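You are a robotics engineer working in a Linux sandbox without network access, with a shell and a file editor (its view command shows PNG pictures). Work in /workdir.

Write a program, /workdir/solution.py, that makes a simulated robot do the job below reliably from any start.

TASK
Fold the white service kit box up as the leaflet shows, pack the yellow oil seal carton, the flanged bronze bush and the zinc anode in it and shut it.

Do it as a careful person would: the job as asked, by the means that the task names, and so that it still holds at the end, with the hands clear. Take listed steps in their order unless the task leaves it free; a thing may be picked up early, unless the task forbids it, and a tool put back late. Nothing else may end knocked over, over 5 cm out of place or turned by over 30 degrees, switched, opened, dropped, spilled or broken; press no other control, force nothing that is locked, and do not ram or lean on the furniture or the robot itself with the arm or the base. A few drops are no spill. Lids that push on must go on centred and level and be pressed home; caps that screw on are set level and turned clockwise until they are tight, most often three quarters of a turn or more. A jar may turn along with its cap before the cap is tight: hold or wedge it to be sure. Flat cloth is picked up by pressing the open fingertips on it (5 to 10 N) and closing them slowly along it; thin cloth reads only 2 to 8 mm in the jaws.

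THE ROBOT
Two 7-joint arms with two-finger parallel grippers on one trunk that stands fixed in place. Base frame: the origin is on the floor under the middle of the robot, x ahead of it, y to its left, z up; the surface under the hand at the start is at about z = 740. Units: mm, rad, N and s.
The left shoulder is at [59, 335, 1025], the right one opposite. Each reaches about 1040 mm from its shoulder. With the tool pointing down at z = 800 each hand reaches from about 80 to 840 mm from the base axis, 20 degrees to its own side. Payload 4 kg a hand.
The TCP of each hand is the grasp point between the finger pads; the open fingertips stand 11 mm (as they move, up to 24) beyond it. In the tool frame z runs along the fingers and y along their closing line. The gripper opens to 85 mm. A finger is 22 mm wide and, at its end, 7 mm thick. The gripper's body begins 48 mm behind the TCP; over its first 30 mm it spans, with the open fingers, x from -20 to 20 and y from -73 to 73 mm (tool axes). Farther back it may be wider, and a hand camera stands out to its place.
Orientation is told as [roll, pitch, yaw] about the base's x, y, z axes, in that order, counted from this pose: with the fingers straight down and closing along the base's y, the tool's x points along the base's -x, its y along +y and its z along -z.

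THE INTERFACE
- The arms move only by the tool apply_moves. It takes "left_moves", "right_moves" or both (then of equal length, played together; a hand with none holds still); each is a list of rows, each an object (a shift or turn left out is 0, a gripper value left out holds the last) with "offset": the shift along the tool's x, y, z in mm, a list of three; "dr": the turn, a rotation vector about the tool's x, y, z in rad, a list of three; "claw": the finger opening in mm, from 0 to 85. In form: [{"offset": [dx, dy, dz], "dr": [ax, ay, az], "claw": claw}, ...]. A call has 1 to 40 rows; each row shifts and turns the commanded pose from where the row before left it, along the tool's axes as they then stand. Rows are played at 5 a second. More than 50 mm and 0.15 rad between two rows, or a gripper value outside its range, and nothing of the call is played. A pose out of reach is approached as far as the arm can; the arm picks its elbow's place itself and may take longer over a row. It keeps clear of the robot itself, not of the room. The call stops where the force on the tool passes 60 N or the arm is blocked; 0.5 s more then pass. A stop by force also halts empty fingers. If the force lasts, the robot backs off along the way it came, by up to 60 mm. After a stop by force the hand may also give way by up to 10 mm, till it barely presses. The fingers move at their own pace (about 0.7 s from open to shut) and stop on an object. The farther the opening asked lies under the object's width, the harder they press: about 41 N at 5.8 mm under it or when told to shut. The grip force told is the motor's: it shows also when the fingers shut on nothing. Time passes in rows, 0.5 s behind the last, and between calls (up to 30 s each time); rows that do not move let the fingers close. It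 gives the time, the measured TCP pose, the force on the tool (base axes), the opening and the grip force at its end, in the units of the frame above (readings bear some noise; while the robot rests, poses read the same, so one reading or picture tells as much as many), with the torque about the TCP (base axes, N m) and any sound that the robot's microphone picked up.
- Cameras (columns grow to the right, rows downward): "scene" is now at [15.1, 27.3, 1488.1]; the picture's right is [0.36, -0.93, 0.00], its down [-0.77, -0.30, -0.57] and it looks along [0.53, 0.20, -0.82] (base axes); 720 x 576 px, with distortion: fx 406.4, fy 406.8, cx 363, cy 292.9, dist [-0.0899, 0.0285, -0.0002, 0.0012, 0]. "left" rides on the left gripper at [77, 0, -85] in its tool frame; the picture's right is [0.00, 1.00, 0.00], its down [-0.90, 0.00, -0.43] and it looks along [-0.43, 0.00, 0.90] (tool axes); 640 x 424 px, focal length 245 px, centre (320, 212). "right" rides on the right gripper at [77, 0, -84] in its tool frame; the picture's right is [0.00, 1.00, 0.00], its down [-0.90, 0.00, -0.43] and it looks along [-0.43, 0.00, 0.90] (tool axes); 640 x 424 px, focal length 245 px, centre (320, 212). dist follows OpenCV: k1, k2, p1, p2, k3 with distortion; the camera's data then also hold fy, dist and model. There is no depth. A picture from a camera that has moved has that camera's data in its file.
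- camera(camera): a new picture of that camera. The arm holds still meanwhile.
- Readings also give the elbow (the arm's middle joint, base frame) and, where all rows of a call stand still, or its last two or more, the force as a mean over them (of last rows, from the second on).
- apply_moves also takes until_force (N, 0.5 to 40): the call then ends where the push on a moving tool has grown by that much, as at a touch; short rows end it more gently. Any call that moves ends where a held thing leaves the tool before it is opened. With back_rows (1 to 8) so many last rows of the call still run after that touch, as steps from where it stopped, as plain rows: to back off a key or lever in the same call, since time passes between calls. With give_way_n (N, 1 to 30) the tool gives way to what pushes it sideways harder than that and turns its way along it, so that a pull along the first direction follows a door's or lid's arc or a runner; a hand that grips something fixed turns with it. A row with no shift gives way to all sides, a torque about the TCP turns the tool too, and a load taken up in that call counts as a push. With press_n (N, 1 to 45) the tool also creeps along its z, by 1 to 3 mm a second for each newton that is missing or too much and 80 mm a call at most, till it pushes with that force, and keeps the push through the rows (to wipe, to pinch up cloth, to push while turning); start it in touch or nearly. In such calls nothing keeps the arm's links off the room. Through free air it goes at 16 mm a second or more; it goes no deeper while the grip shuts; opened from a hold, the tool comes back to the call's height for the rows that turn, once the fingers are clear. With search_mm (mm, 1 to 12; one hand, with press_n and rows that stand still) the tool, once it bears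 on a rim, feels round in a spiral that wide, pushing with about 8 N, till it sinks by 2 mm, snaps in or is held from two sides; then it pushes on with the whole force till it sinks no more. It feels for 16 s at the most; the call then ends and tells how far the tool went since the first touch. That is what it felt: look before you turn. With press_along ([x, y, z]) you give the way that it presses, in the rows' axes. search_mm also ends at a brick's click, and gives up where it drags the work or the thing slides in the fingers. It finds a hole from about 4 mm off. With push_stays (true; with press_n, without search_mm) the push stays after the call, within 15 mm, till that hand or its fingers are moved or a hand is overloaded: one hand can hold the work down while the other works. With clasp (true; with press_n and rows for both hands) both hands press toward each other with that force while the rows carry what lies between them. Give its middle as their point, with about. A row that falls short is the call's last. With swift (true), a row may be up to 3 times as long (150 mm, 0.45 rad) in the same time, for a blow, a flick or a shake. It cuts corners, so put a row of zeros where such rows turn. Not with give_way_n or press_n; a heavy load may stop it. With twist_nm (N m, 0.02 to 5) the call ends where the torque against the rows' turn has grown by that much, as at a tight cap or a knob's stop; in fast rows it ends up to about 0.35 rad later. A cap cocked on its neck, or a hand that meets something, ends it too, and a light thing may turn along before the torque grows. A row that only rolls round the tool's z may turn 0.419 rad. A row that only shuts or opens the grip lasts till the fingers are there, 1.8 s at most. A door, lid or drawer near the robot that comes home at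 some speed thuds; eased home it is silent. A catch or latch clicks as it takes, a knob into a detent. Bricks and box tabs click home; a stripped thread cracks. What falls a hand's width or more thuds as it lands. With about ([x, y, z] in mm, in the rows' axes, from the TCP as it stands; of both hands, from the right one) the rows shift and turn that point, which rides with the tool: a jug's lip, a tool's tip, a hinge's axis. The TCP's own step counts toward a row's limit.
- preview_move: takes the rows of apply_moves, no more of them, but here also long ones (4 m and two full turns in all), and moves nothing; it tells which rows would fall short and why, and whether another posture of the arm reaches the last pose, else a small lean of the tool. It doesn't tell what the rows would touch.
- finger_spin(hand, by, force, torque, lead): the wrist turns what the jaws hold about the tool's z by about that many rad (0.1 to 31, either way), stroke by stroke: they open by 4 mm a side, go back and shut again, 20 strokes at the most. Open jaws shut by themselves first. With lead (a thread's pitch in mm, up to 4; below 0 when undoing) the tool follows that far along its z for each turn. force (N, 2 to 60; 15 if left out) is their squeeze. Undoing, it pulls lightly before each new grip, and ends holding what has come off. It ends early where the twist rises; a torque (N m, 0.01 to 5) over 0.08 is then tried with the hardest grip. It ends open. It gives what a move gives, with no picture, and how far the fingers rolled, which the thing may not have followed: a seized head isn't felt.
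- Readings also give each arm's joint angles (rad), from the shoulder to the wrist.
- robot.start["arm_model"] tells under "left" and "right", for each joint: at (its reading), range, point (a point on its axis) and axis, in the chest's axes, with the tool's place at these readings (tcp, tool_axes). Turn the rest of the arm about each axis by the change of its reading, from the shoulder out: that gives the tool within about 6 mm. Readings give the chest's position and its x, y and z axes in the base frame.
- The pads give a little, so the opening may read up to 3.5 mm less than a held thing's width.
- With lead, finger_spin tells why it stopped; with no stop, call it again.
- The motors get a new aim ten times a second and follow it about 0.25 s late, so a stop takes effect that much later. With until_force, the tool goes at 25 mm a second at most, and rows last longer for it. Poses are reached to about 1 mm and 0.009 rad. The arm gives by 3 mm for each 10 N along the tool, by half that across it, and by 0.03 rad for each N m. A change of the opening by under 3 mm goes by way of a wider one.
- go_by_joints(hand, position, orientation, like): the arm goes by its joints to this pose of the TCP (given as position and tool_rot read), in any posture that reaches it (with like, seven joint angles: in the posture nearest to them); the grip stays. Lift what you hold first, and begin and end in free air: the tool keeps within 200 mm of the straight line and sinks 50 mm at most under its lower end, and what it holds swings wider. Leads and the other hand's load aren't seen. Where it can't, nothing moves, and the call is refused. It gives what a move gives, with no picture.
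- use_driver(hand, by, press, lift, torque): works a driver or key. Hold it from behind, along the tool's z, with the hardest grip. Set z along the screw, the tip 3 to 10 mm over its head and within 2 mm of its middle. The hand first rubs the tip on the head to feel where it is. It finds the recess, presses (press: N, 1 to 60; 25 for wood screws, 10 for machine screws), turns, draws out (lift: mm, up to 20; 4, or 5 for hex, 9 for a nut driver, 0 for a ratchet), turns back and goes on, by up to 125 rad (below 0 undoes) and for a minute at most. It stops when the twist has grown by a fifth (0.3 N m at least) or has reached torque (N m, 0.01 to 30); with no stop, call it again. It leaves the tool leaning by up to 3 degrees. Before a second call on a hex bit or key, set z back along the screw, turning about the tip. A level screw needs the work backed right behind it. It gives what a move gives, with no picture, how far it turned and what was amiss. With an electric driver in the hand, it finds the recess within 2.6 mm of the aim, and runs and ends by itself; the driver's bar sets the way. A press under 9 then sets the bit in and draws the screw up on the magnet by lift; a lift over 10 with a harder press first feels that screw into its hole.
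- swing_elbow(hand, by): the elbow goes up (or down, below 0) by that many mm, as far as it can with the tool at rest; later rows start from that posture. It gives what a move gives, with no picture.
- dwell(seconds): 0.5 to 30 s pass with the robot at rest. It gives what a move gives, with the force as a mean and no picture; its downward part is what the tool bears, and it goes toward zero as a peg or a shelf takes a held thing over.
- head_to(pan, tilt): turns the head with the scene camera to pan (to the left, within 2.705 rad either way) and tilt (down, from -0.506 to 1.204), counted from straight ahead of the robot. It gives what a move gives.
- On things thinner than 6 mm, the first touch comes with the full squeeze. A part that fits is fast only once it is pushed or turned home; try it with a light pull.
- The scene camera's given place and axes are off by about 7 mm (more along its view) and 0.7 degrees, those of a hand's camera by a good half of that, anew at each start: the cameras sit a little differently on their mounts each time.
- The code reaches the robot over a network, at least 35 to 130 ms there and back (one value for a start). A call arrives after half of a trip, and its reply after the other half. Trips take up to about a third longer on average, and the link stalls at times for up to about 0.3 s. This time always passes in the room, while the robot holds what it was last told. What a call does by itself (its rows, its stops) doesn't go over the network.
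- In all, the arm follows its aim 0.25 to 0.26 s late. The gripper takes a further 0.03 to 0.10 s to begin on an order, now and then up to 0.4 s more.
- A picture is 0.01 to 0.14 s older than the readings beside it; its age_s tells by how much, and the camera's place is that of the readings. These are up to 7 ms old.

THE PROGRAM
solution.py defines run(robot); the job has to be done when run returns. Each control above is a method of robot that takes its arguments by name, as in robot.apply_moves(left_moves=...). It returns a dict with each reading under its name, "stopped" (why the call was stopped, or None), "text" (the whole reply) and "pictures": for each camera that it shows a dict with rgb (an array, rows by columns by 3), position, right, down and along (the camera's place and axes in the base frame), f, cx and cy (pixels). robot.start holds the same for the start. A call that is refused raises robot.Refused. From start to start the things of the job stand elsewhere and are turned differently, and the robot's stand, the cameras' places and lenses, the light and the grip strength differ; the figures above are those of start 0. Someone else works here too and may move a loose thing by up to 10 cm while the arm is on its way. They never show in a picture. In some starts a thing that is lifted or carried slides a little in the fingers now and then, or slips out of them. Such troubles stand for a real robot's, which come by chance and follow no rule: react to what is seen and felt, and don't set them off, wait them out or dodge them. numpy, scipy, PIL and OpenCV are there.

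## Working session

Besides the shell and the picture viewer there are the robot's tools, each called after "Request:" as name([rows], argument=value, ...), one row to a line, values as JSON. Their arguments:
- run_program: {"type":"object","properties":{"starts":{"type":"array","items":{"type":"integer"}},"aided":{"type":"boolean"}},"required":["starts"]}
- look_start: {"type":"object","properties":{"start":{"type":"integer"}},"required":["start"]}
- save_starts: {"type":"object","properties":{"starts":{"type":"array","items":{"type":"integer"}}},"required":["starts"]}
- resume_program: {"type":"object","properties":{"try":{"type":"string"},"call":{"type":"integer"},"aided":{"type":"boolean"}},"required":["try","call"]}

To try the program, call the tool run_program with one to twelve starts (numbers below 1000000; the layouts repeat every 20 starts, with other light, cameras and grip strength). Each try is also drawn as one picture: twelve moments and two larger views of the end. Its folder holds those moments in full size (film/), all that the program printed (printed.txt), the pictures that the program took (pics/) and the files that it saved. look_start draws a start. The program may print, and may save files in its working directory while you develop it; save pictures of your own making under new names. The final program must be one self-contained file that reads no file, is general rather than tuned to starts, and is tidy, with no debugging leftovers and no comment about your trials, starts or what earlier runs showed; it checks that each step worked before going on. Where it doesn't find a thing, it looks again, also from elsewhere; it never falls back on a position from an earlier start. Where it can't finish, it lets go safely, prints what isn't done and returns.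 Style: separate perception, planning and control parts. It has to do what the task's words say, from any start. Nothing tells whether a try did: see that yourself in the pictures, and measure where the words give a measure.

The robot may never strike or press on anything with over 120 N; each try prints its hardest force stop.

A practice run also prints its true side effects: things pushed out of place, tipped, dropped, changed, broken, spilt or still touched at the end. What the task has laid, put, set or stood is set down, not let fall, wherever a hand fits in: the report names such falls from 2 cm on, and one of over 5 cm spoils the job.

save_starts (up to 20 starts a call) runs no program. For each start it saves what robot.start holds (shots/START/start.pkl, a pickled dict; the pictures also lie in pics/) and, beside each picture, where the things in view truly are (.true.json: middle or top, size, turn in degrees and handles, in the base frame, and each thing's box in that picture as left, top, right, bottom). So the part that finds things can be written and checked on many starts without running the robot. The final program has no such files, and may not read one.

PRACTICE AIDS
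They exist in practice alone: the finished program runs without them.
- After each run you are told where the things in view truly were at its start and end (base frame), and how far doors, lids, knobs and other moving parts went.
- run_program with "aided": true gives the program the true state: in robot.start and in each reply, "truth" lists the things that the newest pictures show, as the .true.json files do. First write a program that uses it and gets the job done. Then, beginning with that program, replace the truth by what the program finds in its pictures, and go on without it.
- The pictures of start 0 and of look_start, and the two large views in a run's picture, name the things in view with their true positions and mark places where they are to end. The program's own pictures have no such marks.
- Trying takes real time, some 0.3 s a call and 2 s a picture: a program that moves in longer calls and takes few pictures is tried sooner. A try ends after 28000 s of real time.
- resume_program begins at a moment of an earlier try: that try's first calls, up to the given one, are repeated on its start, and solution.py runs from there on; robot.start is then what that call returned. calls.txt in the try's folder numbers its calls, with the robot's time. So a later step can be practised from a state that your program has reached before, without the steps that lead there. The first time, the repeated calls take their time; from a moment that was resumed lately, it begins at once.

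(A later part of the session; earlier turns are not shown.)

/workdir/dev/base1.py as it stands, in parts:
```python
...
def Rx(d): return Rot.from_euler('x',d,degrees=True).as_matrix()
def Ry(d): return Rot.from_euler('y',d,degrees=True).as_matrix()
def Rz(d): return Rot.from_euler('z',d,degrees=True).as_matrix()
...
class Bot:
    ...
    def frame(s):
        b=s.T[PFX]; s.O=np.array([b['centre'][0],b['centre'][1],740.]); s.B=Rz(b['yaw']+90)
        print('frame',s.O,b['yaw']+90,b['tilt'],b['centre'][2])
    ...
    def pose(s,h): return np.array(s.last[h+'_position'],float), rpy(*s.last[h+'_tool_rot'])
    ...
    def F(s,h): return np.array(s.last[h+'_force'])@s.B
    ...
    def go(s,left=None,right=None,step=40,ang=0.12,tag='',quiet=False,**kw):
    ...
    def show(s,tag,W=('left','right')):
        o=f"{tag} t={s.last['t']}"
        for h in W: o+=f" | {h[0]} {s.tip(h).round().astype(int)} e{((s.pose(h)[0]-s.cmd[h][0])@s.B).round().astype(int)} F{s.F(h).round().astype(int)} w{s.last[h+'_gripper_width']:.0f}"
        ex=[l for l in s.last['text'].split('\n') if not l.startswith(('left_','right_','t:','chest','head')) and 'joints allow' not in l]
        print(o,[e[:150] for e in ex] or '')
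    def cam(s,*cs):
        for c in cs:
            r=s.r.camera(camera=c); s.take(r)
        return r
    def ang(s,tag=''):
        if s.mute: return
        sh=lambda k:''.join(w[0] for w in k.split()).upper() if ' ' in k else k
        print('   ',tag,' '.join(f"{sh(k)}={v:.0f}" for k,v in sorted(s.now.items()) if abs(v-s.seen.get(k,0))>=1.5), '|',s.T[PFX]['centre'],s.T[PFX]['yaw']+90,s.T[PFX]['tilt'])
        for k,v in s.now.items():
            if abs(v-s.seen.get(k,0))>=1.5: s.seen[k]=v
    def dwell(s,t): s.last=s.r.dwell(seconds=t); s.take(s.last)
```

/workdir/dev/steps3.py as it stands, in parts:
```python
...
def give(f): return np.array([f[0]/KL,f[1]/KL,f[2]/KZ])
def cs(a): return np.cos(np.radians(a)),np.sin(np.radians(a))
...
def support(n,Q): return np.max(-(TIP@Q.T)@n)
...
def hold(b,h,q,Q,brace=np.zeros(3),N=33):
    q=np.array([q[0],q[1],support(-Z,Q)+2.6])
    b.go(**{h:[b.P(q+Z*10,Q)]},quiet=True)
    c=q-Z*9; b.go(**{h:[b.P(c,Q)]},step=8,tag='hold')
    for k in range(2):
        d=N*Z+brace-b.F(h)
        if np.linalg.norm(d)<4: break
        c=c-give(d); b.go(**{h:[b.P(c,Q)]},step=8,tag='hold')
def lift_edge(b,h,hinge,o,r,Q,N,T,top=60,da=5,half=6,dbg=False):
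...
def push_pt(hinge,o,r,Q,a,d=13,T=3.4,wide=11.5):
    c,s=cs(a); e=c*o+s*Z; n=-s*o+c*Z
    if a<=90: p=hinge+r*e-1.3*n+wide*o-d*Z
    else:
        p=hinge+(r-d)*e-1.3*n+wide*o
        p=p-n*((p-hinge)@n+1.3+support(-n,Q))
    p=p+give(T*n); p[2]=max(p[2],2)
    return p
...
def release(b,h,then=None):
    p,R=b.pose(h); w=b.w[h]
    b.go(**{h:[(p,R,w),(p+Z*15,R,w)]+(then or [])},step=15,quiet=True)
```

```bash
cd /workdir && tail -4 runs/032_start8/calls.txt | cut -c1-150; cat > dev/steps5.py <<'E'
def fold2(b,h,hinge,o,r,Q,top,T=3.6,Tend=11,wait=6,half=6,wide=11.5,shift=np.zeros(3),N=None):
    P=b.P
    lift_edge(b,h,hinge,o,r,Q,N or max(13,2.8*T),T,half=half); hinge=hinge+shift
    b.go(**{h:[P(hinge+o*(r+18)+Z*7,Q)]},step=20,quiet=True)
    W=[P(push_pt(hinge,o,r,Q,a,d=np.interp(a,[90,130],[11,6]),T=np.interp(a,[130,top],[T,Tend]),wide=wide),Q) for a in np.linspace(30,top,18)]
    b.go(**{h:W},step=10,quiet=True); b.ang(); b.dwell(wait); b.show('over',[h]); b.ang()
    b.go(**{h:[P(push_pt(hinge,o,r,Q,a,d=6,T=0,wide=wide),Q) for a in (150,130,110,90,75) if a<top]+[P(hinge+o*30+Z*(r+25),Q)]},step=20,quiet=True); b.ang()
def flap(b,top=172):
    P=b.P; H=Rx(25)@Rz(90)
    b.go(left=[P([27,35,80],Rz(180)),P([150,130,110],Rz(90)),P([285,60,70])],right=[P([-60,-20,90],Rz(90)),P([60,-50,100],H),P([160,-20,60],H)],ang=0.149,tag='turn')
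    hold(b,'right',[165,-20],H,brace=6*U,N=36); b.cam('scene'); b.ang()
    fold2(b,'left',np.array([224.8,10,1.3]),U,35.2,I3,top,T=7,Tend=16,half=11,wide=11,shift=30*V,N=19)
    b.cam('scene'); b.ang()
def wings(b,top=148):
    P=b.P; u=177
    b.cam('scene'); b.frame()
    b.go(left=P([u,145,70]),quiet=True)
    fold2(b,'left',np.array([u,97,1.3]),V,34.5,I3,top,T=4.2,Tend=11)
    release(b,'right',[P([u-10,-40,70],Rx(15)@Rz(90))])
    b.go(left=[P([u,125,70]),P([u,125,70]),P([u,125,70]),P([u-5,45,70],Rx(-10))],right=[P([u-40,-120,90],Rz(180)),P([u-40,-140,90],Rz(-90)),P([u-20,-140,90],Rz(-10)),P([u,-145,70])],ang=0.149,tag='swap')
    hold(b,'left',[u-5,45],Rx(-10)); b.cam('scene'); b.frame()
    fold2(b,'right',np.array([u,-97,1.3]),-V,34.5,I3,top,T=4.2,Tend=11)
    release(b,'left',[P([u-5,45,70],Rx(-10))]); b.cam('scene'); b.ang()
E
cat > dev/e22.py <<'E'
def run(robot):
    b=Bot(robot); b.cam('scene'); b.frame(); b.ang(); flap(b); wings(b)
E
cat dev/base1.py dev/steps3.py dev/steps4.py dev/steps5.py dev/e22.py > solution.py
```

```text
99 186.8 s apply_moves
100 188.0 s apply_moves
101 188.1 s camera
102 188.2 s camera
```

Request:
resume_program(try="032_start8", call=100, aided=true)

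```text
start 8: the program ran to its end; ended at 293 s after 47 calls; force stops 0; side effects: none; picture: runs/033_start8/film.png
truly, at the start (base frame, mm): white service kit box middle [449.0, 151.0, 741.0], turned -91.0 degrees; yellow oil seal carton middle [484.0, -127.0, 753.0], turned -95.0 degrees; white service kit box inside top [450.0, 151.0, 743.0], turned -91.0 degrees; flanged bronze bush middle [402.0, -119.0, 755.0], turned -95.0 degrees; zinc anode middle [323.0, -112.0, 753.0], turned -95.0 degrees; orange towel middle [630.0, -391.0, 761.0]; white service kit box back wall middle [534.0, 149.0, 741.0], turned to -0.0 degrees (shut 90.0, open 0.0); white service kit box lid middle [615.0, 147.0, 741.0], turned to -0.0 degrees (shut 90.0, open 0.0); white service kit box left back ear middle [537.0, 271.0, 741.0], turned to 0.0 degrees (shut 90.0, open 0.0); white service kit box left side middle [452.0, 274.0, 741.0], turned to 0.0 degrees (shut 90.0, open 0.0); white service kit box left lid wing middle [620.0, 259.0, 741.0], turned to 0.0 degrees (shut 90.0, open 0.0); white service kit box right back ear middle [531.0, 26.0, 741.0], turned to 0.0 degrees (shut 90.0, open 0.0); white service kit box front wall middle [363.0, 153.0, 741.0], turned to -0.0 degrees (shut 90.0, open 0.0); white service kit box right side middle [446.0, 28.0, 741.0], turned to 0.0 degrees (shut 90.0, open 0.0); white service kit box right lid wing middle [615.0, 34.0, 741.0], turned to 0.0 degrees (shut 90.0, open 0.0); white service kit box lid flap middle [691.0, 145.0, 741.0], turned to 0.0 degrees (shut 90.0, open 0.0)
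truly, at the end (base frame, mm): white service kit box middle [443.0, 148.0, 742.0], turned -89.0 degrees; yellow oil seal carton middle [484.0, -127.0, 753.0], turned -95.0 degrees; white service kit box inside top [444.0, 148.0, 743.0], turned -89.0 degrees; flanged bronze bush middle [402.0, -119.0, 755.0], turned -95.0 degrees; zinc anode middle [323.0, -112.0, 753.0], turned -95.0 degrees; white service kit box right lid wing middle [613.0, 53.0, 757.0], turned to 91.6 degrees (shut 90.0, open 0.0); white service kit box left lid wing middle [611.0, 246.0, 757.0], turned to 91.7 degrees (shut 90.0, open 0.0); white service kit box lid middle [609.0, 149.0, 741.0], turned to 0.1 degrees (shut 90.0, open 0.0); white service kit box lid flap middle [684.0, 150.0, 747.0], turned to 20.0 degrees (shut 90.0, open 0.0); white service kit box left back ear middle [504.0, 226.0, 763.0], turned to 86.8 degrees (shut 90.0, open 0.0); white service kit box back wall middle [528.0, 149.0, 742.0], turned to -0.1 degrees (shut 90.0, open 0.0); white service kit box right back ear middle [505.0, 71.0, 763.0], turned to 87.5 degrees (shut 90.0, open 0.0); white service kit box right side middle [444.0, 46.0, 763.0], turned to 89.1 degrees (shut 90.0, open 0.0); white service kit box left side middle [442.0, 250.0, 763.0], turned to 89.1 degrees (shut 90.0, open 0.0); white service kit box wall top middle [382.0, 147.0, 785.0], turned to 90.3 degrees (shut 90.0, open 0.0); white service kit box inner wall middle [385.0, 147.0, 763.0], turned to 88.7 degrees (shut 90.0, open 0.0)
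truly, parts that move: white service kit box back wall turns from 90 (shut) to 0 (open) degrees: -0 at the start, -0.1 to -0 on the way, -0.1 at the end; white service kit box lid turns from 90 (shut) to 0 (open) degrees: -0 at the start, -0 to 0.1 on the way, 0.1 at the end; white service kit box left back ear turns from 90 (shut) to 0 (open) degrees: 0 at the start, 0 to 86.9 on the way, 86.8 at the end; white service kit box left side turns from 90 (shut) to 0 (open) degrees: 0 at the start, 0 to 89.2 on the way, 89.1 at the end; white service kit box left lid wing turns from 90 (shut) to 0 (open) degrees: 0 at the start, 0 to 155.8 on the way, 91.7 at the end; white service kit box right back ear turns from 90 (shut) to 0 (open) degrees: 0 at the start, 0 to 87.5 on the way, 87.5 at the end; white service kit box front wall turns from 90 (shut) to 0 (open) degrees: -0 at the start, -0 to 90.7 on the way, 89.3 at the end; white service kit box right side turns from 90 (shut) to 0 (open) degrees: 0 at the start, 0 to 89.2 on the way, 89.1 at the end
frame [451. 154. 740.] -2.0 0 741.0
     FW=89 IW=89 LBE=87 LS=89 RBE=88 RFE=90 RS=89 WT=90 | [451.0, 154.0, 741.0] -2.0 0
turn t=193.8 | l [287  60  70] e[2 0 0] F[ 0 -1  0] w0 | r [160 -21  61] e[ 0 -1  1] F[0 1 0] w0 
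hold t=197.3 | r [164 -21   7] e[-1 -1  4] F[ 0 -1  2] w0 
   resync right
hold t=198.5 | r [164 -21   6] e[ 4 -1 18] F[-4 -7 26] w0 
hold t=199.5 | r [164 -21   7] e[10  3 22] F[ 5  0 26] w0 
      | [451.0, 155.0, 742.0] -2.0 0
push t=202.7 | l [264  13   2] e[7 3 3] F[12  1  0] w0 
lift t=205.9 | l [249  14  28] e[8 4 7] F[11  3  5] w0 
     LF=49 | [442.0, 148.0, 742.0] 0.0 0
     LF=20 | [442.0, 148.0, 742.0] 0.0 0
      | [442.0, 148.0, 742.0] 0.0 0
over t=219.3 | l [205  40   3] e[0 0 1] F[0 0 3] w0 
      | [442.0, 148.0, 742.0] 0.0 0
      | [442.0, 148.0, 742.0] 0.0 0
      | [442.0, 148.0, 742.0] 0.0 0
frame [442. 148. 740.] 0.0 0 742.0
push t=227.5 | l [177 138   0] e[ 0 11  1] F[-1 12  3] w0 
lift t=230.7 | l [177 121  29] e[0 7 4] F[-2 10  9] w0 
     LLW=60 | [442.0, 148.0, 742.0] 0.0 0
     LLW=26 | [442.0, 148.0, 742.0] 0.0 0
     LLW=155 | [442.0, 148.0, 742.0] 0.0 0
over t=244.1 | l [178  81  12] e[1 1 1] F[0 2 1] w0 
      | [442.0, 148.0, 742.0] 0.0 0
     LLW=92 | [442.0, 148.0, 742.0] 0.0 0
swap t=255.6 | l [172  46  69] e[ 0  1 -1] F[ 0 -1  0] w0 | r [ 177 -145   67] e[ 0  0 -3] F[0 0 0] w0 
hold t=257.8 | l [172  45   3] e[0 0 1] F[-2  1  7] w0 
hold t=258.8 | l [172  45   2] e[ 1 -1 12] F[-6  1 22] w0 
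hold t=259.6 | l [172  45   2] e[ 6 -2 17] F[-3  2 28] w0 
frame [442. 148. 740.] 0.0 0 742.0
push t=262.7 | r [ 179 -136    0] e[ 2 -9  1] F[ -3 -11   8] w0 
lift t=265.9 | r [ 176 -114   22] e[-1 -1 -2] F[0 0 0] w0 
     RLW=4 | [442.0, 148.0, 742.0] 0.0 0
      | [442.0, 148.0, 742.0] 0.0 0
push t=270.7 | r [ 179 -136    0] e[ 2 -8  1] F[ -2 -12   8] w0 
lift t=273.9 | r [ 179 -120   25] e[ 2 -7  0] F[-1 -8  6] w0 
     RLW=57 | [443.0, 148.0, 742.0] 1.0 0
     RLW=25 | [443.0, 148.0, 742.0] 1.0 0
     RLW=154 | [443.0, 148.0, 742.0] 1.0 0
over t=288.2 | r [179 -81  10] e[ 2 -2 -1] F[ 0 -3  2] w0 
     RLW=156 | [443.0, 148.0, 742.0] 1.0 0
     RLW=92 | [443.0, 148.0, 742.0] 1.0 0
      | [443.0, 148.0, 742.0] 1.0 0
```

```bash
cd /workdir && tail -3 runs/033_start8/calls.txt | cut -c1-150; python3 - <<'E'
import re
s=open('dev/steps3.py').read()
s=s.replace("""    for k in range(2):
        d=N*Z+brace-b.F(h)
        if np.linalg.norm(d)<4: break""","""    for k in range(4):
        d=N*Z+brace-b.F(h)
        if np.linalg.norm(d)<4: break""").replace("c=q-Z*9;","c=q-Z*13;")
open('dev/steps3.py','w').write(s)
E
cat > dev/e23.py <<'E'
def run(robot):
    b=Bot(robot); b.cam('scene'); b.frame(); b.ang()
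    P=b.P; H=Rx(25)@Rz(-90); H=Rx(20); h='left'; Q=I3; o=U; r=35.2
    b.go(left=[P([280,40,70])],right=[P([165,-60,70]),P([165,-25,60],H)],tag='turn')
    hold(b,'right',[165,-25],H,brace=5*U,N=38); b.cam('scene'); b.frame(); b.ang()
    hinge=np.array([224.8,35,1.3])
    b.go(left=P(hinge+o*(r+20)+Z*2,Q),step=20,tag='low')
    W=[]
    for a in np.linspace(18,60,7):
        c,s=cs(a); e=c*o+s*Z; n=-s*o+c*Z
        W.append(P(push_pt(hinge,o,r,Q,a,d=10,T=7*min(1,(a-18)/14),wide=11)-give(np.interp(a,[25,60],[8,0])*e),Q))
    b.go(left=W,step=8,tag='lift'); b.ang()
    for a0,a1 in ((60,100),(100,140),(140,172)):
        b.go(left=[P(push_pt(hinge,o,r,Q,a,d=np.interp(a,[90,130],[11,6]),T=np.interp(a,[130,172],[7,14]),wide=11),Q) for a in np.linspace(a0,a1,6)],step=10,tag='fold'); b.ang()
    b.dwell(6); b.show('over',[h]); b.ang()
    b.go(left=[P(push_pt(hinge,o,r,Q,a,d=6,T=0,wide=11),Q) for a in (150,130,110,90,75)]+[P(hinge+o*30+Z*(r+25),Q)],step=20,quiet=True); b.ang()
    release(b,'right',[P([150,-45,70],H)]); b.cam('scene'); b.ang()
E
cat dev/base1.py dev/steps3.py dev/steps4.py dev/steps5.py dev/e23.py > solution.py
```

```text
145 290.8 s apply_moves
146 292.8 s apply_moves
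147 292.9 s camera
```

Request:
resume_program(try="033_start8", call=147, aided=true)

```text
start 8: the program ran to its end; ended at 323 s after 18 calls; force stops 0; side effects: none; picture: runs/034_start8/film.png
truly, at the start (base frame, mm): white service kit box middle [449.0, 151.0, 741.0], turned -91.0 degrees; yellow oil seal carton middle [484.0, -127.0, 753.0], turned -95.0 degrees; white service kit box inside top [450.0, 151.0, 743.0], turned -91.0 degrees; flanged bronze bush middle [402.0, -119.0, 755.0], turned -95.0 degrees; zinc anode middle [323.0, -112.0, 753.0], turned -95.0 degrees; orange towel middle [630.0, -391.0, 761.0]; white service kit box back wall middle [534.0, 149.0, 741.0], turned to -0.0 degrees (shut 90.0, open 0.0); white service kit box lid middle [615.0, 147.0, 741.0], turned to -0.0 degrees (shut 90.0, open 0.0); white service kit box left back ear middle [537.0, 271.0, 741.0], turned to 0.0 degrees (shut 90.0, open 0.0); white service kit box left side middle [452.0, 274.0, 741.0], turned to 0.0 degrees (shut 90.0, open 0.0); white service kit box left lid wing middle [620.0, 259.0, 741.0], turned to 0.0 degrees (shut 90.0, open 0.0); white service kit box right back ear middle [531.0, 26.0, 741.0], turned to 0.0 degrees (shut 90.0, open 0.0); white service kit box front wall middle [363.0, 153.0, 741.0], turned to -0.0 degrees (shut 90.0, open 0.0); white service kit box right side middle [446.0, 28.0, 741.0], turned to 0.0 degrees (shut 90.0, open 0.0); white service kit box right lid wing middle [615.0, 34.0, 741.0], turned to 0.0 degrees (shut 90.0, open 0.0); white service kit box lid flap middle [691.0, 145.0, 741.0], turned to 0.0 degrees (shut 90.0, open 0.0)
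truly, at the end (base frame, mm): white service kit box middle [443.0, 147.0, 742.0], turned -89.0 degrees; yellow oil seal carton middle [484.0, -127.0, 753.0], turned -95.0 degrees; white service kit box inside top [445.0, 147.0, 743.0], turned -89.0 degrees; flanged bronze bush middle [402.0, -119.0, 755.0], turned -95.0 degrees; zinc anode middle [323.0, -112.0, 753.0], turned -95.0 degrees; white service kit box lid flap middle [664.0, 150.0, 758.0], turned to 102.0 degrees (shut 90.0, open 0.0); white service kit box right lid wing middle [613.0, 53.0, 757.0], turned to 90.9 degrees (shut 90.0, open 0.0); white service kit box lid middle [609.0, 149.0, 741.0], turned to 0.0 degrees (shut 90.0, open 0.0); white service kit box right back ear middle [506.0, 70.0, 763.0], turned to 87.4 degrees (shut 90.0, open 0.0); white service kit box back wall middle [529.0, 148.0, 742.0], turned to -0.1 degrees (shut 90.0, open 0.0); white service kit box left lid wing middle [610.0, 246.0, 757.0], turned to 90.8 degrees (shut 90.0, open 0.0); white service kit box right side middle [445.0, 45.0, 763.0], turned to 89.1 degrees (shut 90.0, open 0.0); white service kit box left back ear middle [504.0, 225.0, 763.0], turned to 86.8 degrees (shut 90.0, open 0.0); leaflet middle [891.0, 65.0, 873.0], turned -98.0 degrees; white service kit box wall top middle [382.0, 146.0, 785.0], turned to 90.3 degrees (shut 90.0, open 0.0); white service kit box inner wall middle [386.0, 146.0, 763.0], turned to 88.8 degrees (shut 90.0, open 0.0)
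truly, parts that move: white service kit box back wall turns from 90 (shut) to 0 (open) degrees: -0 at the start, -0.2 to -0 on the way, -0.1 at the end; white service kit box lid turns from 90 (shut) to 0 (open) degrees: -0 at the start, -0 to 0.2 on the way, 0 at the end; white service kit box left back ear turns from 90 (shut) to 0 (open) degrees: 0 at the start, 0 to 86.9 on the way, 86.8 at the end; white service kit box left side turns from 90 (shut) to 0 (open) degrees: 0 at the start, 0 to 89.2 on the way, 89.1 at the end; white service kit box left lid wing turns from 90 (shut) to 0 (open) degrees: 0 at the start, 0 to 154.5 on the way, 90.8 at the end; white service kit box right back ear turns from 90 (shut) to 0 (open) degrees: 0 at the start, 0 to 87.5 on the way, 87.4 at the end; white service kit box front wall turns from 90 (shut) to 0 (open) degrees: -0 at the start, -0 to 89.3 on the way, 89.3 at the end; white service kit box right side turns from 90 (shut) to 0 (open) degrees: 0 at the start, 0 to 89.2 on the way, 89.1 at the end
frame [443. 147. 740.] 1.0 0 742.0
     IW=89 LBE=87 LLW=91 LS=89 LF=20 RBE=88 RLW=91 RS=89 WT=90 | [443.0, 147.0, 742.0] 1.0 0
turn t=295.2 | l [280  40  69] e[ 0  0 -1] F[ 0 -1  0] w0 | r [164 -24  61] e[-1  1  1] F[-1  1  0] w0 
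hold t=298.0 | r [165 -26   4] e[ 0 -1  4] F[-2 -1  4] w0 
hold t=299.0 | r [165 -25   3] e[ 4  0 18] F[-1 -4 20] w0 
hold t=300.0 | r [165 -25   3] e[ 9  3 26] F[ 2 -2 29] w0 
hold t=300.8 | r [165 -25   3] e[11  4 30] F[ 3 -1 32] w0 
hold t=301.6 | r [165 -25   2] e[12  5 32] F[ 6  1 34] w0 
frame [444. 147. 740.] 1.0 0 742.0
      | [444.0, 147.0, 742.0] 1.0 0
low t=303.9 | l [280  35   2] e[ 0  0 -1] F[0 1 0] w0 
lift t=306.1 | l [252  36  22] e[ 2  1 -1] F[ 3  0 -1] w0 
     LF=65 | [444.0, 147.0, 742.0] 1.0 0
fold t=307.9 | l [230  36  26] e[2 0 0] F[ 4 -1  0] w0 
     LF=107 RFE=90 | [444.0, 147.0, 742.0] 1.0 0
fold t=309.7 | l [212  35  20] e[ 2 -1  2] F[4 1 2] w0 
     LF=144 | [444.0, 147.0, 742.0] 1.0 0
fold t=311.5 | l [206  35   6] e[ 0 -1  4] F[-2  1  9] w0 
     LF=172 | [444.0, 147.0, 742.0] 1.0 0
over t=318.1 | l [206  34   6] e[ 0 -1  4] F[-1  0  7] w0 
      | [443.0, 147.0, 742.0] 1.0 0
     LF=102 | [443.0, 147.0, 742.0] 1.0 0
      | [443.0, 147.0, 742.0] 1.0 0
```

```bash
cd /workdir && tail -2 runs/034_start8/calls.txt | cut -c1-150; cat >> dev/steps5.py <<'E'
def lid_pt(bw,l,s,d):
    """point s along the lid, d toward its inner side; returns point, inner normal"""
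    c,sn=cs(bw); p=np.array([64.1,0,1.3])+43*(c*U+sn*Z)
    c,sn=cs(bw+l); n=-sn*U+c*Z
    return p+s*(c*U+sn*Z)+d*n,n
def raise_lid(b):
    P=b.P; H=Rx(15)
    b.go(left=[P([200,97,80],Ry(25),30)],right=[P([60,-40,90],H),P([-10,-40,60],H)],tag='go')
    hold(b,'right',[-10,-40],H,N=25); b.cam('scene'); b.frame()
    def g(a,w,d=11,back=0):
        p,n=lid_pt(a,0,74,d); Q=Ry(25-a); return P(p+97*V+Q@Z*back,Q,w)
    b.go(left=[g(0,24,back=45),g(0,24)],step=25,quiet=True); b.go(left=[g(0,0)],tag='pinch'); b.ang()
    for a0 in (0,30,60):
        b.go(left=[g(a,0) for a in np.linspace(a0,a0+30,6)[1:]],step=15,tag='raise'); b.ang()
    b.dwell(4); b.cam('scene'); b.ang()
    b.go(left=[g(a,0) for a in np.linspace(90,56,6)[1:]],step=15,tag='lower'); b.ang()
    b.go(left=[g(56,24)]*3+[g(56,24,back=50),P([60,130,200])],step=25,tag='off'); b.ang()
    release(b,'right',[P([-20,-40,80],H)]); b.cam('scene'); b.ang()
def shut(b,rest=52):
    P=b.P; Q=I3; b.frame(); H=Ry(-15)@Rx(15)
    b.go(left=[P([200,30,190],Q,0),P([200,30,115])],right=[P([-61,-60,70],H)],tag='go')
    c=np.array([-61,-60,46+support(-Z,H)])-Z*14
    b.go(right=[P(c+Z*20,H),P(c,H)],step=8,tag='ridge')
    def up(a):
        p,n=lid_pt(a,0,117.7,-1.3); return P(p+30*V+11*U-14*Z+give(1.5*n),Q)
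    b.go(left=[up(a) for a in np.linspace(rest-6,90,8)],step=15,tag='up'); b.cam('scene'); b.ang()
    def ov(l,F=2):
        p,n=lid_pt(90,l,102,-1.3); return P(p+30*V-n*support(-n,Q)+give(F*n),Q)
    for l0,l1 in ((0,35),(35,50),(50,62)):
        b.go(left=[ov(l) for l in np.linspace(l0,l1,5)[1:]],step=12,tag='over'); b.cam('scene'); b.ang()
    release(b,'right',[P([-100,-120,90],H)])
    for l0,l1 in ((62,70),(70,78),(78,90)):
        b.go(left=[ov(l) for l in np.linspace(l0,l1,4)[1:]],step=12,tag='over'); b.cam('scene'); b.ang()
    b.go(left=[ov(90,12)],step=8,tag='home'); b.ang(); b.dwell(5); b.ang()
    b.go(left=[ov(l,0) for l in (90,85,80,75,70,60)],step=8,tag='off'); b.ang(); b.cam('scene'); b.ang()
E
cat > dev/e24.py <<'E'
def run(robot):
    b=Bot(robot); b.cam('scene'); b.frame(); b.ang(); raise_lid(b); shut(b,b.seen['back wall'])
E
cat dev/base1.py dev/steps3.py dev/steps4.py dev/steps5.py dev/e24.py > solution.py
```

```text
164 322.7 s apply_moves
165 322.8 s camera
```

Request:
resume_program(try="034_start8", call=165, aided=true)

```text
start 8: the program ran to its end; ended at 381 s after 39 calls; force stops 0; side effects: none; picture: runs/035_start8/film.png
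truly, at the start (base frame, mm): white service kit box middle [449.0, 151.0, 741.0], turned -91.0 degrees; yellow oil seal carton middle [484.0, -127.0, 753.0], turned -95.0 degrees; white service kit box inside top [450.0, 151.0, 743.0], turned -91.0 degrees; flanged bronze bush middle [402.0, -119.0, 755.0], turned -95.0 degrees; zinc anode middle [323.0, -112.0, 753.0], turned -95.0 degrees; orange towel middle [630.0, -391.0, 761.0]; white service kit box back wall middle [534.0, 149.0, 741.0], turned to -0.0 degrees (shut 90.0, open 0.0); white service kit box lid middle [615.0, 147.0, 741.0], turned to -0.0 degrees (shut 90.0, open 0.0); white service kit box left back ear middle [537.0, 271.0, 741.0], turned to 0.0 degrees (shut 90.0, open 0.0); white service kit box left side middle [452.0, 274.0, 741.0], turned to 0.0 degrees (shut 90.0, open 0.0); white service kit box left lid wing middle [620.0, 259.0, 741.0], turned to 0.0 degrees (shut 90.0, open 0.0); white service kit box right back ear middle [531.0, 26.0, 741.0], turned to 0.0 degrees (shut 90.0, open 0.0); white service kit box front wall middle [363.0, 153.0, 741.0], turned to -0.0 degrees (shut 90.0, open 0.0); white service kit box right side middle [446.0, 28.0, 741.0], turned to 0.0 degrees (shut 90.0, open 0.0); white service kit box right lid wing middle [615.0, 34.0, 741.0], turned to 0.0 degrees (shut 90.0, open 0.0); white service kit box lid flap middle [691.0, 145.0, 741.0], turned to 0.0 degrees (shut 90.0, open 0.0)
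truly, at the end (base frame, mm): white service kit box middle [441.0, 148.0, 741.0], turned -89.0 degrees; yellow oil seal carton middle [484.0, -127.0, 753.0], turned -95.0 degrees; white service kit box inside top [443.0, 148.0, 743.0], turned -89.0 degrees; flanged bronze bush middle [402.0, -119.0, 755.0], turned -95.0 degrees; zinc anode middle [323.0, -112.0, 753.0], turned -95.0 degrees; white service kit box wall top middle [380.0, 146.0, 785.0], turned to 90.3 degrees (shut 90.0, open 0.0); white service kit box front wall middle [377.0, 146.0, 763.0], turned to 89.3 degrees (shut 90.0, open 0.0); white service kit box left side middle [439.0, 249.0, 763.0], turned to 89.1 degrees (shut 90.0, open 0.0); white service kit box left back ear middle [502.0, 226.0, 763.0], turned to 87.1 degrees (shut 90.0, open 0.0); white service kit box right side middle [443.0, 46.0, 763.0], turned to 89.1 degrees (shut 90.0, open 0.0); white service kit box back wall middle [523.0, 149.0, 754.0], turned to 34.3 degrees (shut 90.0, open 0.0); white service kit box right back ear middle [504.0, 71.0, 763.0], turned to 87.8 degrees (shut 90.0, open 0.0); white service kit box left lid wing middle [581.0, 247.0, 814.0], turned to 90.3 degrees (shut 90.0, open 0.0); white service kit box lid middle [589.0, 150.0, 800.0], turned to 0.7 degrees (shut 90.0, open 0.0); blue picking tray middle [402.0, -119.0, 745.0], turned -95.0 degrees; white service kit box lid flap middle [625.0, 151.0, 845.0], turned to 102.2 degrees (shut 90.0, open 0.0)
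truly, parts that move: white service kit box back wall turns from 90 (shut) to 0 (open) degrees: -0 at the start, -0.2 to 70.5 on the way, 34.3 at the end; white service kit box lid turns from 90 (shut) to 0 (open) degrees: -0 at the start, -0.7 to 2.7 on the way, 0.7 at the end; white service kit box left back ear turns from 90 (shut) to 0 (open) degrees: 0 at the start, 0 to 87.9 on the way, 87.1 at the end; white service kit box left side turns from 90 (shut) to 0 (open) degrees: 0 at the start, 0 to 89.1 on the way, 89.1 at the end; white service kit box left lid wing turns from 90 (shut) to 0 (open) degrees: 0 at the start, 0 to 90.8 on the way, 90.3 at the end; white service kit box right back ear turns from 90 (shut) to 0 (open) degrees: 0 at the start, 0 to 87.9 on the way, 87.8 at the end; white service kit box front wall turns from 90 (shut) to 0 (open) degrees: -0 at the start, -0 to 89.3 on the way, 89.3 at the end; white service kit box right side turns from 90 (shut) to 0 (open) degrees: 0 at the start, 0 to 89.1 on the way, 89.1 at the end
frame [443. 147. 740.] 1.0 0 742.0
     LBE=87 LLW=91 LS=89 LF=102 RBE=87 RLW=91 RS=89 WT=90 | [443.0, 147.0, 742.0] 1.0 0
go t=325.4 | l [200  97  81] e[0 0 1] F[ 0 -1  0] w30 | r [-10 -40  58] e[ 0  0 -2] F[1 0 0] w0 
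hold t=327.4 | r [-10 -40   3] e[0 0 4] F[-2 -2 10] w0 
hold t=328.2 | r [-10 -39   2] e[ 2  2 10] F[-3 -4 20] w0 
hold t=329.0 | r [-10 -39   2] e[ 3  5 13] F[ 0  0 22] w0 
frame [443. 147. 740.] 1.0 0 741.0
pinch t=332.5 | l [181  97  14] e[0 0 2] F[1 0 0] w3 
     FW=89 | [443.0, 147.0, 741.0] 1.0 0
raise t=334.2 | l [160  96  69] e[ 0 -1  0] F[ 0 -1 -5] w3 
     BW=28 lid=3 | [444.0, 147.0, 741.0] 1.0 0
raise t=336.5 | l [113  96 109] e[ 0 -1  1] F[ 1  0 -7] w3 
     BW=59 lid=1 | [444.0, 147.0, 742.0] 1.0 0
raise t=337.8 | l [ 90  97 117] e[41  0  5] F[ 0  0 -6] w3 ['left hand out of reach, approached as far as the arm can: row 3 (row 3: joint 4 at its end (1 is at the shoulder); short by 14.0 mm and 0.105 rad)']
     BW=70 | [444.0, 147.0, 742.0] 1.0 0
      | [444.0, 147.0, 742.0] 1.0 0
lower t=345.4 | l [149  97  84] e[ 36   0 -17] F[2 1 2] w3 
     BW=38 | [444.0, 147.0, 741.0] 1.0 0
off t=349.1 | l [122 130 193] e[70  0 -9] F[-1  0 -1] w0 
   resync left
     BW=34 lid=-1 | [444.0, 147.0, 741.0] 1.0 0
      | [444.0, 147.0, 741.0] 1.0 0
frame [444. 147. 740.] 1.0 0 741.0
go t=353.9 | l [199  32 116] e[-1  1  1] F[-1 -1  1] w0 | r [-61 -59  71] e[0 1 1] F[1 0 0] w0 
ridge t=355.3 | r [-60 -60  47] e[1 0 3] F[ 1 -2  7] w0 
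up t=359.5 | l [ 75  30 148] e[-1  0  0] F[0 0 0] w0 
      | [441.0, 148.0, 741.0] 1.0 0
over t=361.8 | l [ 11  29 133] e[-2 -1  0] F[-1  0 -1] w0 
      | [441.0, 148.0, 741.0] 1.0 0
over t=363.4 | l [-10  29 116] e[-1 -1  0] F[-1  0  1] w0 
      | [441.0, 148.0, 741.0] 1.0 0
over t=364.9 | l [-26  29  96] e[-2 -1 -1] F[0 0 0] w0 
      | [441.0, 148.0, 741.0] 1.0 0
over t=368.4 | l [-31  28  82] e[ 0 -2 -1] F[0 0 0] w0 
      | [441.0, 148.0, 741.0] 1.0 0
over t=369.8 | l [-36  30  68] e[-1 -1  0] F[0 1 0] w0 
      | [441.0, 148.0, 741.0] 1.0 0
over t=371.1 | l [-39  29  45] e[-1 -1  0] F[1 0 0] w0 
      | [441.0, 148.0, 741.0] 1.0 0
home t=372.0 | l [-39  29  40] e[-1 -1  0] F[-1  0  1] w0 
      | [441.0, 148.0, 741.0] 1.0 0
      | [441.0, 148.0, 741.0] 1.0 0
off t=380.6 | l [-21  29 100] e[-1 -1 -1] F[0 0 0] w0 
      | [441.0, 148.0, 741.0] 1.0 0
      | [441.0, 148.0, 741.0] 1.0 0
```

```bash
cd /workdir && sed -n 176,190p runs/035_start8/calls.txt | cut -c1-150; python3 - <<'E'
s=open('dev/steps5.py').read()
s=s.replace("b.go(left=[P([200,30,190],Q,0),P([200,30,115])],right=[P([-61,-60,70],H)],tag='go')",
"e=lid_pt(rest,0,117.7,-1.3)[0]+30*V+28*U\n    b.go(left=[P(e+Z*60,Q,0),P(e-Z*20)],right=[P([-61,-60,70],H)],tag='go')")
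s=s.replace("c=np.array([-61,-60,46+support(-Z,H)])-Z*14","c=np.array([-61,-60,46+support(-Z,H)])-Z*20")
s=s.replace("return P(p+30*V+11*U-14*Z+give(1.5*n),Q)","c,sn=cs(a); return P(p+30*V+11*U-17*Z+give(1.5*n)-np.interp(a,[30,60],[3,0])*(c*U+sn*Z),Q)")
s=s.replace("np.linspace(rest-6,90,8)","np.linspace(rest,90,10)")
open('dev/steps5.py','w').write(s)
E
cat > dev/e25.py <<'E'
def run(robot):
    b=Bot(robot); b.cam('scene'); b.frame(); b.ang(); shut(b,b.seen['back wall'])
E
cat dev/base1.py dev/steps3.py dev/steps4.py dev/steps5.py dev/e25.py > solution.py
python3 -c "
import pickle;s=pickle.load(open('shots/8/start.pkl','rb'))
import pprint;pprint.pprint(s['arm_model'],width=200,compact=True); print([k for k in s])"
```

```text
176 336.5 s apply_moves
177 337.8 s apply_moves
178 342.4 s dwell
179 342.5 s camera
180 345.4 s apply_moves
181 349.1 s apply_moves
182 351.1 s apply_moves
183 351.2 s camera
184 353.9 s apply_moves
185 355.3 s apply_moves
186 359.5 s apply_moves
187 359.6 s camera
188 361.8 s apply_moves
189 361.9 s camera
190 363.4 s apply_moves
{'left': {'at': [0.02967, 0.51138, -0.48974, 1.43815, 0.24487, 1.25262, 2.5988],
          'axis': [[0.0, 0.0, -1.0], [0.0297, 0.9996, 0.0], [0.4892, -0.0146, 0.872], [0.4362, 0.8699, -0.2302], [0.8133, -0.4906, -0.3128], [0.5165, 0.8563, 0.0], [0.0, 0.0, -1.0]],
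          'point': [[60.0, 330.0, -128.4], [60.2, 335.4, 0.0], [163.3, 338.7, 183.5], [263.4, 330.1, 368.4], [430.1, 222.3, 304.7], [516.2, 170.1, 271.5], [516.1, 170.0, 104.1]],
          'range': [[-3.05433, 3.05433], [-2.19911, 2.19911], [-3.05433, 3.05433], [0.03491, 2.53073], [-3.05433, 3.05433], [-2.04204, 2.04204], [-3.05433, 3.05433]],
          'slides': [False, False, False, False, False, False, False],
          'tcp': [516.1, 170.0, -38.0],
          'tool_axes': [[-1.0, 0.0, 0.0], [0.0, 1.0, 0.0], [0.0, 0.0, -1.0]]},
 'right': {'at': [-0.49899, 0.74124, -1.08769, 1.40743, 0.65485, 1.37986, 2.54347],
           'axis': [[0.0, 0.0, 1.0], [0.4785, 0.8781, 0.0], [-0.5929, 0.3231, -0.7376], [-0.3512, 0.7205, 0.598], [-0.8114, -0.5529, 0.1896], [-0.5631, 0.8264, -0.0001], [-0.0002, -0.0001, 1.0]],
           'point': [[60.0, -330.0, -128.4], [57.4, -334.7, 0.0], [179.1, -408.3, 155.2], [301.6, -471.7, 314.2], [468.5, -351.9, 278.5], [554.4, -293.1, 258.4], [554.3, -293.0, 90.9]],
           'range': [[-3.05433, 3.05433], [-2.19911, 2.19911], [-3.05433, 3.05433], [0.03491, 2.53073], [-3.05433, 3.05433], [-2.04204, 2.04204], [-3.05433, 3.05433]],
           'slides': [False, False, False, False, False, False, False],
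           'tcp': [554.3, -293.0, -51.1],
           'tool_axes': [[-1.0, 0.0, -0.0002], [0.0, 1.0, 0.0001], [0.0002, 0.0001, -1.0]]}}
['stopped', 'text', 't', 'left_position', 'left_tool_rot', 'left_force', 'left_wrist_torque', 'left_gripper_width', 'left_grasp_force', 'left_joint angles', 'left_elbow', 'right_position', 'right_tool_rot', 'right_force', 'right_wrist_torque', 'right_gripper_width', 'right_grasp_force', 'right_joint angles', 'right_elbow', 'chest position', 'chest axes', 'head pan, tilt', 'pictures', 'arm_model']
```

Request:
resume_program(try="035_start8", call=183, aided=true)

```text
start 8: the program ran to its end; ended at 381 s after 22 calls; force stops 0; side effects: kit box lid is still touched; picture: runs/036_start8/film.png
truly, at the start (base frame, mm): white service kit box middle [449.0, 151.0, 741.0], turned -91.0 degrees; yellow oil seal carton middle [484.0, -127.0, 753.0], turned -95.0 degrees; white service kit box inside top [450.0, 151.0, 743.0], turned -91.0 degrees; flanged bronze bush middle [402.0, -119.0, 755.0], turned -95.0 degrees; zinc anode middle [323.0, -112.0, 753.0], turned -95.0 degrees; orange towel middle [630.0, -391.0, 761.0]; white service kit box back wall middle [534.0, 149.0, 741.0], turned to -0.0 degrees (shut 90.0, open 0.0); white service kit box lid middle [615.0, 147.0, 741.0], turned to -0.0 degrees (shut 90.0, open 0.0); white service kit box left back ear middle [537.0, 271.0, 741.0], turned to 0.0 degrees (shut 90.0, open 0.0); white service kit box left side middle [452.0, 274.0, 741.0], turned to 0.0 degrees (shut 90.0, open 0.0); white service kit box left lid wing middle [620.0, 259.0, 741.0], turned to 0.0 degrees (shut 90.0, open 0.0); white service kit box right back ear middle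 [531.0, 26.0, 741.0], turned to 0.0 degrees (shut 90.0, open 0.0); white service kit box front wall middle [363.0, 153.0, 741.0], turned to -0.0 degrees (shut 90.0, open 0.0); white service kit box right side middle [446.0, 28.0, 741.0], turned to 0.0 degrees (shut 90.0, open 0.0); white service kit box right lid wing middle [615.0, 34.0, 741.0], turned to 0.0 degrees (shut 90.0, open 0.0); white service kit box lid flap middle [691.0, 145.0, 741.0], turned to 0.0 degrees (shut 90.0, open 0.0)
truly, at the end (base frame, mm): white service kit box middle [439.0, 151.0, 741.0], turned -86.0 degrees; yellow oil seal carton middle [484.0, -127.0, 753.0], turned -95.0 degrees; white service kit box inside top [441.0, 151.0, 743.0], turned -86.0 degrees; flanged bronze bush middle [402.0, -119.0, 755.0], turned -95.0 degrees; zinc anode middle [323.0, -112.0, 753.0], turned -95.0 degrees; white service kit box lid flap middle [401.0, 149.0, 826.0], turned to 101.7 degrees (shut 90.0, open 0.0); white service kit box lid middle [457.0, 152.0, 814.0], turned to 67.4 degrees (shut 90.0, open 0.0); white service kit box wall top middle [378.0, 147.0, 785.0], turned to 90.3 degrees (shut 90.0, open 0.0); white service kit box left lid wing middle [441.0, 248.0, 801.0], turned to 90.3 degrees (shut 90.0, open 0.0); white service kit box front wall middle [375.0, 147.0, 763.0], turned to 89.3 degrees (shut 90.0, open 0.0); white service kit box left side middle [433.0, 253.0, 763.0], turned to 89.5 degrees (shut 90.0, open 0.0); white service kit box right lid wing middle [453.0, 55.0, 801.0], turned to 90.9 degrees (shut 90.0, open 0.0); white service kit box back wall middle [506.0, 155.0, 763.0], turned to 82.8 degrees (shut 90.0, open 0.0); white service kit box right side middle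 [446.0, 50.0, 763.0], turned to 89.5 degrees (shut 90.0, open 0.0); white service kit box right back ear middle [505.0, 78.0, 763.0], turned to 89.0 degrees (shut 90.0, open 0.0); blue picking tray middle [402.0, -119.0, 745.0], turned -95.0 degrees
truly, parts that move: white service kit box back wall turns from 90 (shut) to 0 (open) degrees: -0 at the start, -0.1 to 90.6 on the way, 82.8 at the end; white service kit box lid turns from 90 (shut) to 0 (open) degrees: -0 at the start, -0.7 to 92.9 on the way, 67.4 at the end; white service kit box left back ear turns from 90 (shut) to 0 (open) degrees: 0 at the start, 0 to 90.1 on the way, 89 at the end; white service kit box left side turns from 90 (shut) to 0 (open) degrees: 0 at the start, 0 to 89.5 on the way, 89.5 at the end; white service kit box left lid wing turns from 90 (shut) to 0 (open) degrees: 0 at the start, 0 to 90.8 on the way, 90.3 at the end; white service kit box right back ear turns from 90 (shut) to 0 (open) degrees: 0 at the start, 0 to 90.1 on the way, 89 at the end; white service kit box front wall turns from 90 (shut) to 0 (open) degrees: -0 at the start, -0 to 90.6 on the way, 89.3 at the end; white service kit box right side turns from 90 (shut) to 0 (open) degrees: 0 at the start, 0 to 89.5 on the way, 89.5 at the end
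frame [444. 147. 740.] 1.0 0 741.0
     BW=34 FW=89 LBE=87 LLW=90 LS=89 LF=102 RBE=88 RLW=91 RS=89 WT=90 | [444.0, 147.0, 741.0] 1.0 0
frame [444. 147. 740.] 1.0 0 741.0
go t=353.4 | l [226  32  69] e[-1  2  0] F[ 0 -1  0] w0 | r [-61 -61  71] e[0 0 1] F[0 1 0] w0 
ridge t=355.0 | r [-60 -61  46] e[ 1 -1  9] F[-2 -4 17] w0 
up t=359.6 | l [ 75  29 145] e[ 0 -1  0] F[ 1 -1  1] w0 
     BW=84 LBE=89 lid=8 | [444.0, 148.0, 742.0] 1.0 1
over t=362.0 | l [ 12  29 133] e[-1 -1  0] F[1 0 0] w0 
     BW=91 lid=33 RBE=90 | [444.0, 148.0, 746.0] 1.0 4
over t=363.5 | l [ -9  28 116] e[ 0 -2  0] F[2 1 2] w0 
     lid=49 | [444.0, 149.0, 744.0] 1.0 3
over t=365.0 | l [-25  30  96] e[-2 -1 -1] F[1 0 1] w0 
     lid=62 | [444.0, 149.0, 743.0] 1.0 2
over t=368.7 | l [-31  29  82] e[-1 -1 -1] F[1 0 1] w0 
     lid=70 | [440.0, 150.0, 741.0] 3.0 0
over t=370.1 | l [-36  29  68] e[ 0 -1  0] F[0 0 0] w0 
     lid=77 | [440.0, 151.0, 741.0] 3.0 0
over t=371.4 | l [-38  31  44] e[0 1 0] F[0 0 1] w0 
     lid=90 | [439.0, 152.0, 741.0] 3.0 0
home t=372.3 | l [-38  30  41] e[0 0 0] F[0 1 2] w0 
     lid=93 | [439.0, 151.0, 741.0] 3.0 0
      | [439.0, 151.0, 741.0] 3.0 0
off t=380.9 | l [-22  30 100] e[-1  0 -1] F[0 1 1] w0 
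     BW=83 lid=68 | [439.0, 151.0, 741.0] 4.0 0
      | [439.0, 151.0, 741.0] 4.0 0
```

```bash
cd /workdir && sed -n 156,161p runs/034_start8/calls.txt | cut -c1-150; cat > dev/steps6.py <<'E'
def chain2(bw,l,fl,r):
    """point r along the flap (outer face) and its inner normal"""
    C,_=lid_pt(bw,l,117.7,0); c,s=cs(bw+l+fl); n=-s*U+c*Z
    return C+r*(c*U+s*Z)-1.3*n,n
def lid_up(b,fl=55):
    P=b.P; H=Ry(-15)@Rx(20); Q=I3; v=25*V
    b.go(left=[P([270,25,70]),P([265,25,14])],right=[P([60,-40,90],H),P([-25,-25,60],H)],tag='go')
    hold(b,'right',[-25,-25],H,N=25); b.cam('scene'); b.frame(); b.ang()
    W=[]
    for a in np.linspace(0,90,16):
        tip,_=chain2(a,0,fl+np.interp(a,[0,6,40],[15,25,10]),35.2); C,n=lid_pt(a,0,117.7,-1.3)
        W.append(P(np.array([max(tip[0],C[0])+11,0,C[2]+np.interp(a,[0,20,40],[12,-5,-17])])+v+give(np.interp(a,[0,40],[2.5,0.5])*-U+1.5*n),Q))
    for k in range(0,16,4): b.go(left=W[k:k+4],step=15,tag='up'); b.cam('scene'); b.ang()
    def ov(l,F=2):
        p,n=lid_pt(90,l,102,-1.3); return P(p+v-n*support(-n,Q)+give(F*n),Q)
    b.go(left=[ov(l) for l in (0,10,20,28)],step=15,tag='over'); b.dwell(3); b.cam('scene'); b.ang()
    b.go(left=[ov(10,0),P([110,25,145]),P([170,25,130]),P([170,25,230])],tag='off')
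    release(b,'right',[P([-30,-40,80],H)]); b.cam('scene'); b.ang()
def shut2(b):
    P=b.P; Q=Rz(-90); b.frame(); H=Ry(-15)@Rx(20); bw,l=b.seen['back wall'],b.seen['lid']; v=10*V
    def f1(bw,l,m,w,tilt=0,F=1.5):
        p,n=lid_pt(bw,l,117.7-m,-1.3); T=Ry(-tilt); c,s=cs(bw+l)
        if c>0: p=p+U*m*c
        return P(p+v-T@U*w/2+give(F*n),T@Q,w)
    e=f1(bw,l,16,70); e0=(e[0]+b.B@U*18,e[1],70)
    b.go(left=[P([150,60,240],Rz(90),70),P([150,60,240],Rz(180),70),(e0[0]+Z*90,e0[1],70),e0],right=[P([-61,-70,70],H)],ang=0.149,tag='go')
    c=np.array([-61,-70,46+support(-Z,H)])-Z*20
    b.go(right=[P(c+Z*20,H),P(c,H)],step=8,tag='ridge')
    b.go(left=[f1(a,l,16,70) for a in np.linspace(bw,90,6)],step=15,tag='up'); b.cam('scene'); b.ang()
    b.go(left=[f1(90,a,15,70) for a in np.linspace(l,65,8)],step=15,tag='over'); b.cam('scene'); b.ang()
    H=Ry(15)@Rx(20)@Rz(180)
    release(b,'right',[P([-70,-170,110],Rx(20)),P([0,-190,110],Rx(20)@Rz(-90)),P([90,-150,110],H),P([95,0,70],H),P([95,0,22],H)])
    b.cam('scene'); b.frame()
    b.go(right=P(np.array([65.4+support(-U,H),0,22]),H),step=8,tag='block'); b.ang()
    b.go(left=[f1(90,65,15,46)]*3,tag='narrow'); b.cam('scene'); b.ang()
    for m,t,F in ((24,3,1),(32,6,3),(40,9,5),(46,10,7)):
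        e=f1(90,66,m,46,t); b.go(left=(e[0]+b.B@give(F*U),e[1],46),right=P(np.array([65.4+support(-U,H),0,22])-give(F*U),H),step=8,tag=f'm{m}'); b.cam('scene'); b.ang()
    for l,m in ((70,45),(74,44),(78,43)):
        e=f1(90,l,m,46,10); b.go(left=(e[0]+b.B@give(7*U),e[1],46),step=8,tag=f'l{l}'); b.cam('scene'); b.ang()
    b.go(left=f1(90,79,25,46,0),right=P(np.array([65.4+support(-U,H),0,22]),H),step=8,tag='free'); b.cam('scene'); b.ang()
    p,R=b.pose('left'); b.go(left=[(p+Z*40,R,46),P([-35,10,110],Q,0),P([-35,10,110],Q,0)],tag='off'); b.cam('scene'); b.ang()
E
cat > dev/e26.py <<'E'
def run(robot):
    b=Bot(robot); b.cam('scene'); b.frame(); b.ang(); P=b.P
    b.go(left=[P([250,35,26]),P([265,35,26]),P([265,35,70])],step=15); release(b,'right',[P([150,-45,70],Rx(20))]); b.cam('scene'); b.ang()
    lid_up(b,b.seen['LF'] if 'LF' in b.seen else b.seen['lid flap']); shut2(b)
E
cat dev/base1.py dev/steps3.py dev/steps4.py dev/steps5.py dev/steps6.py dev/e26.py > solution.py
```

```text
156 301.7 s camera
157 303.9 s apply_moves
158 306.1 s apply_moves
159 307.9 s apply_moves
160 309.7 s apply_moves
161 311.5 s apply_moves
```

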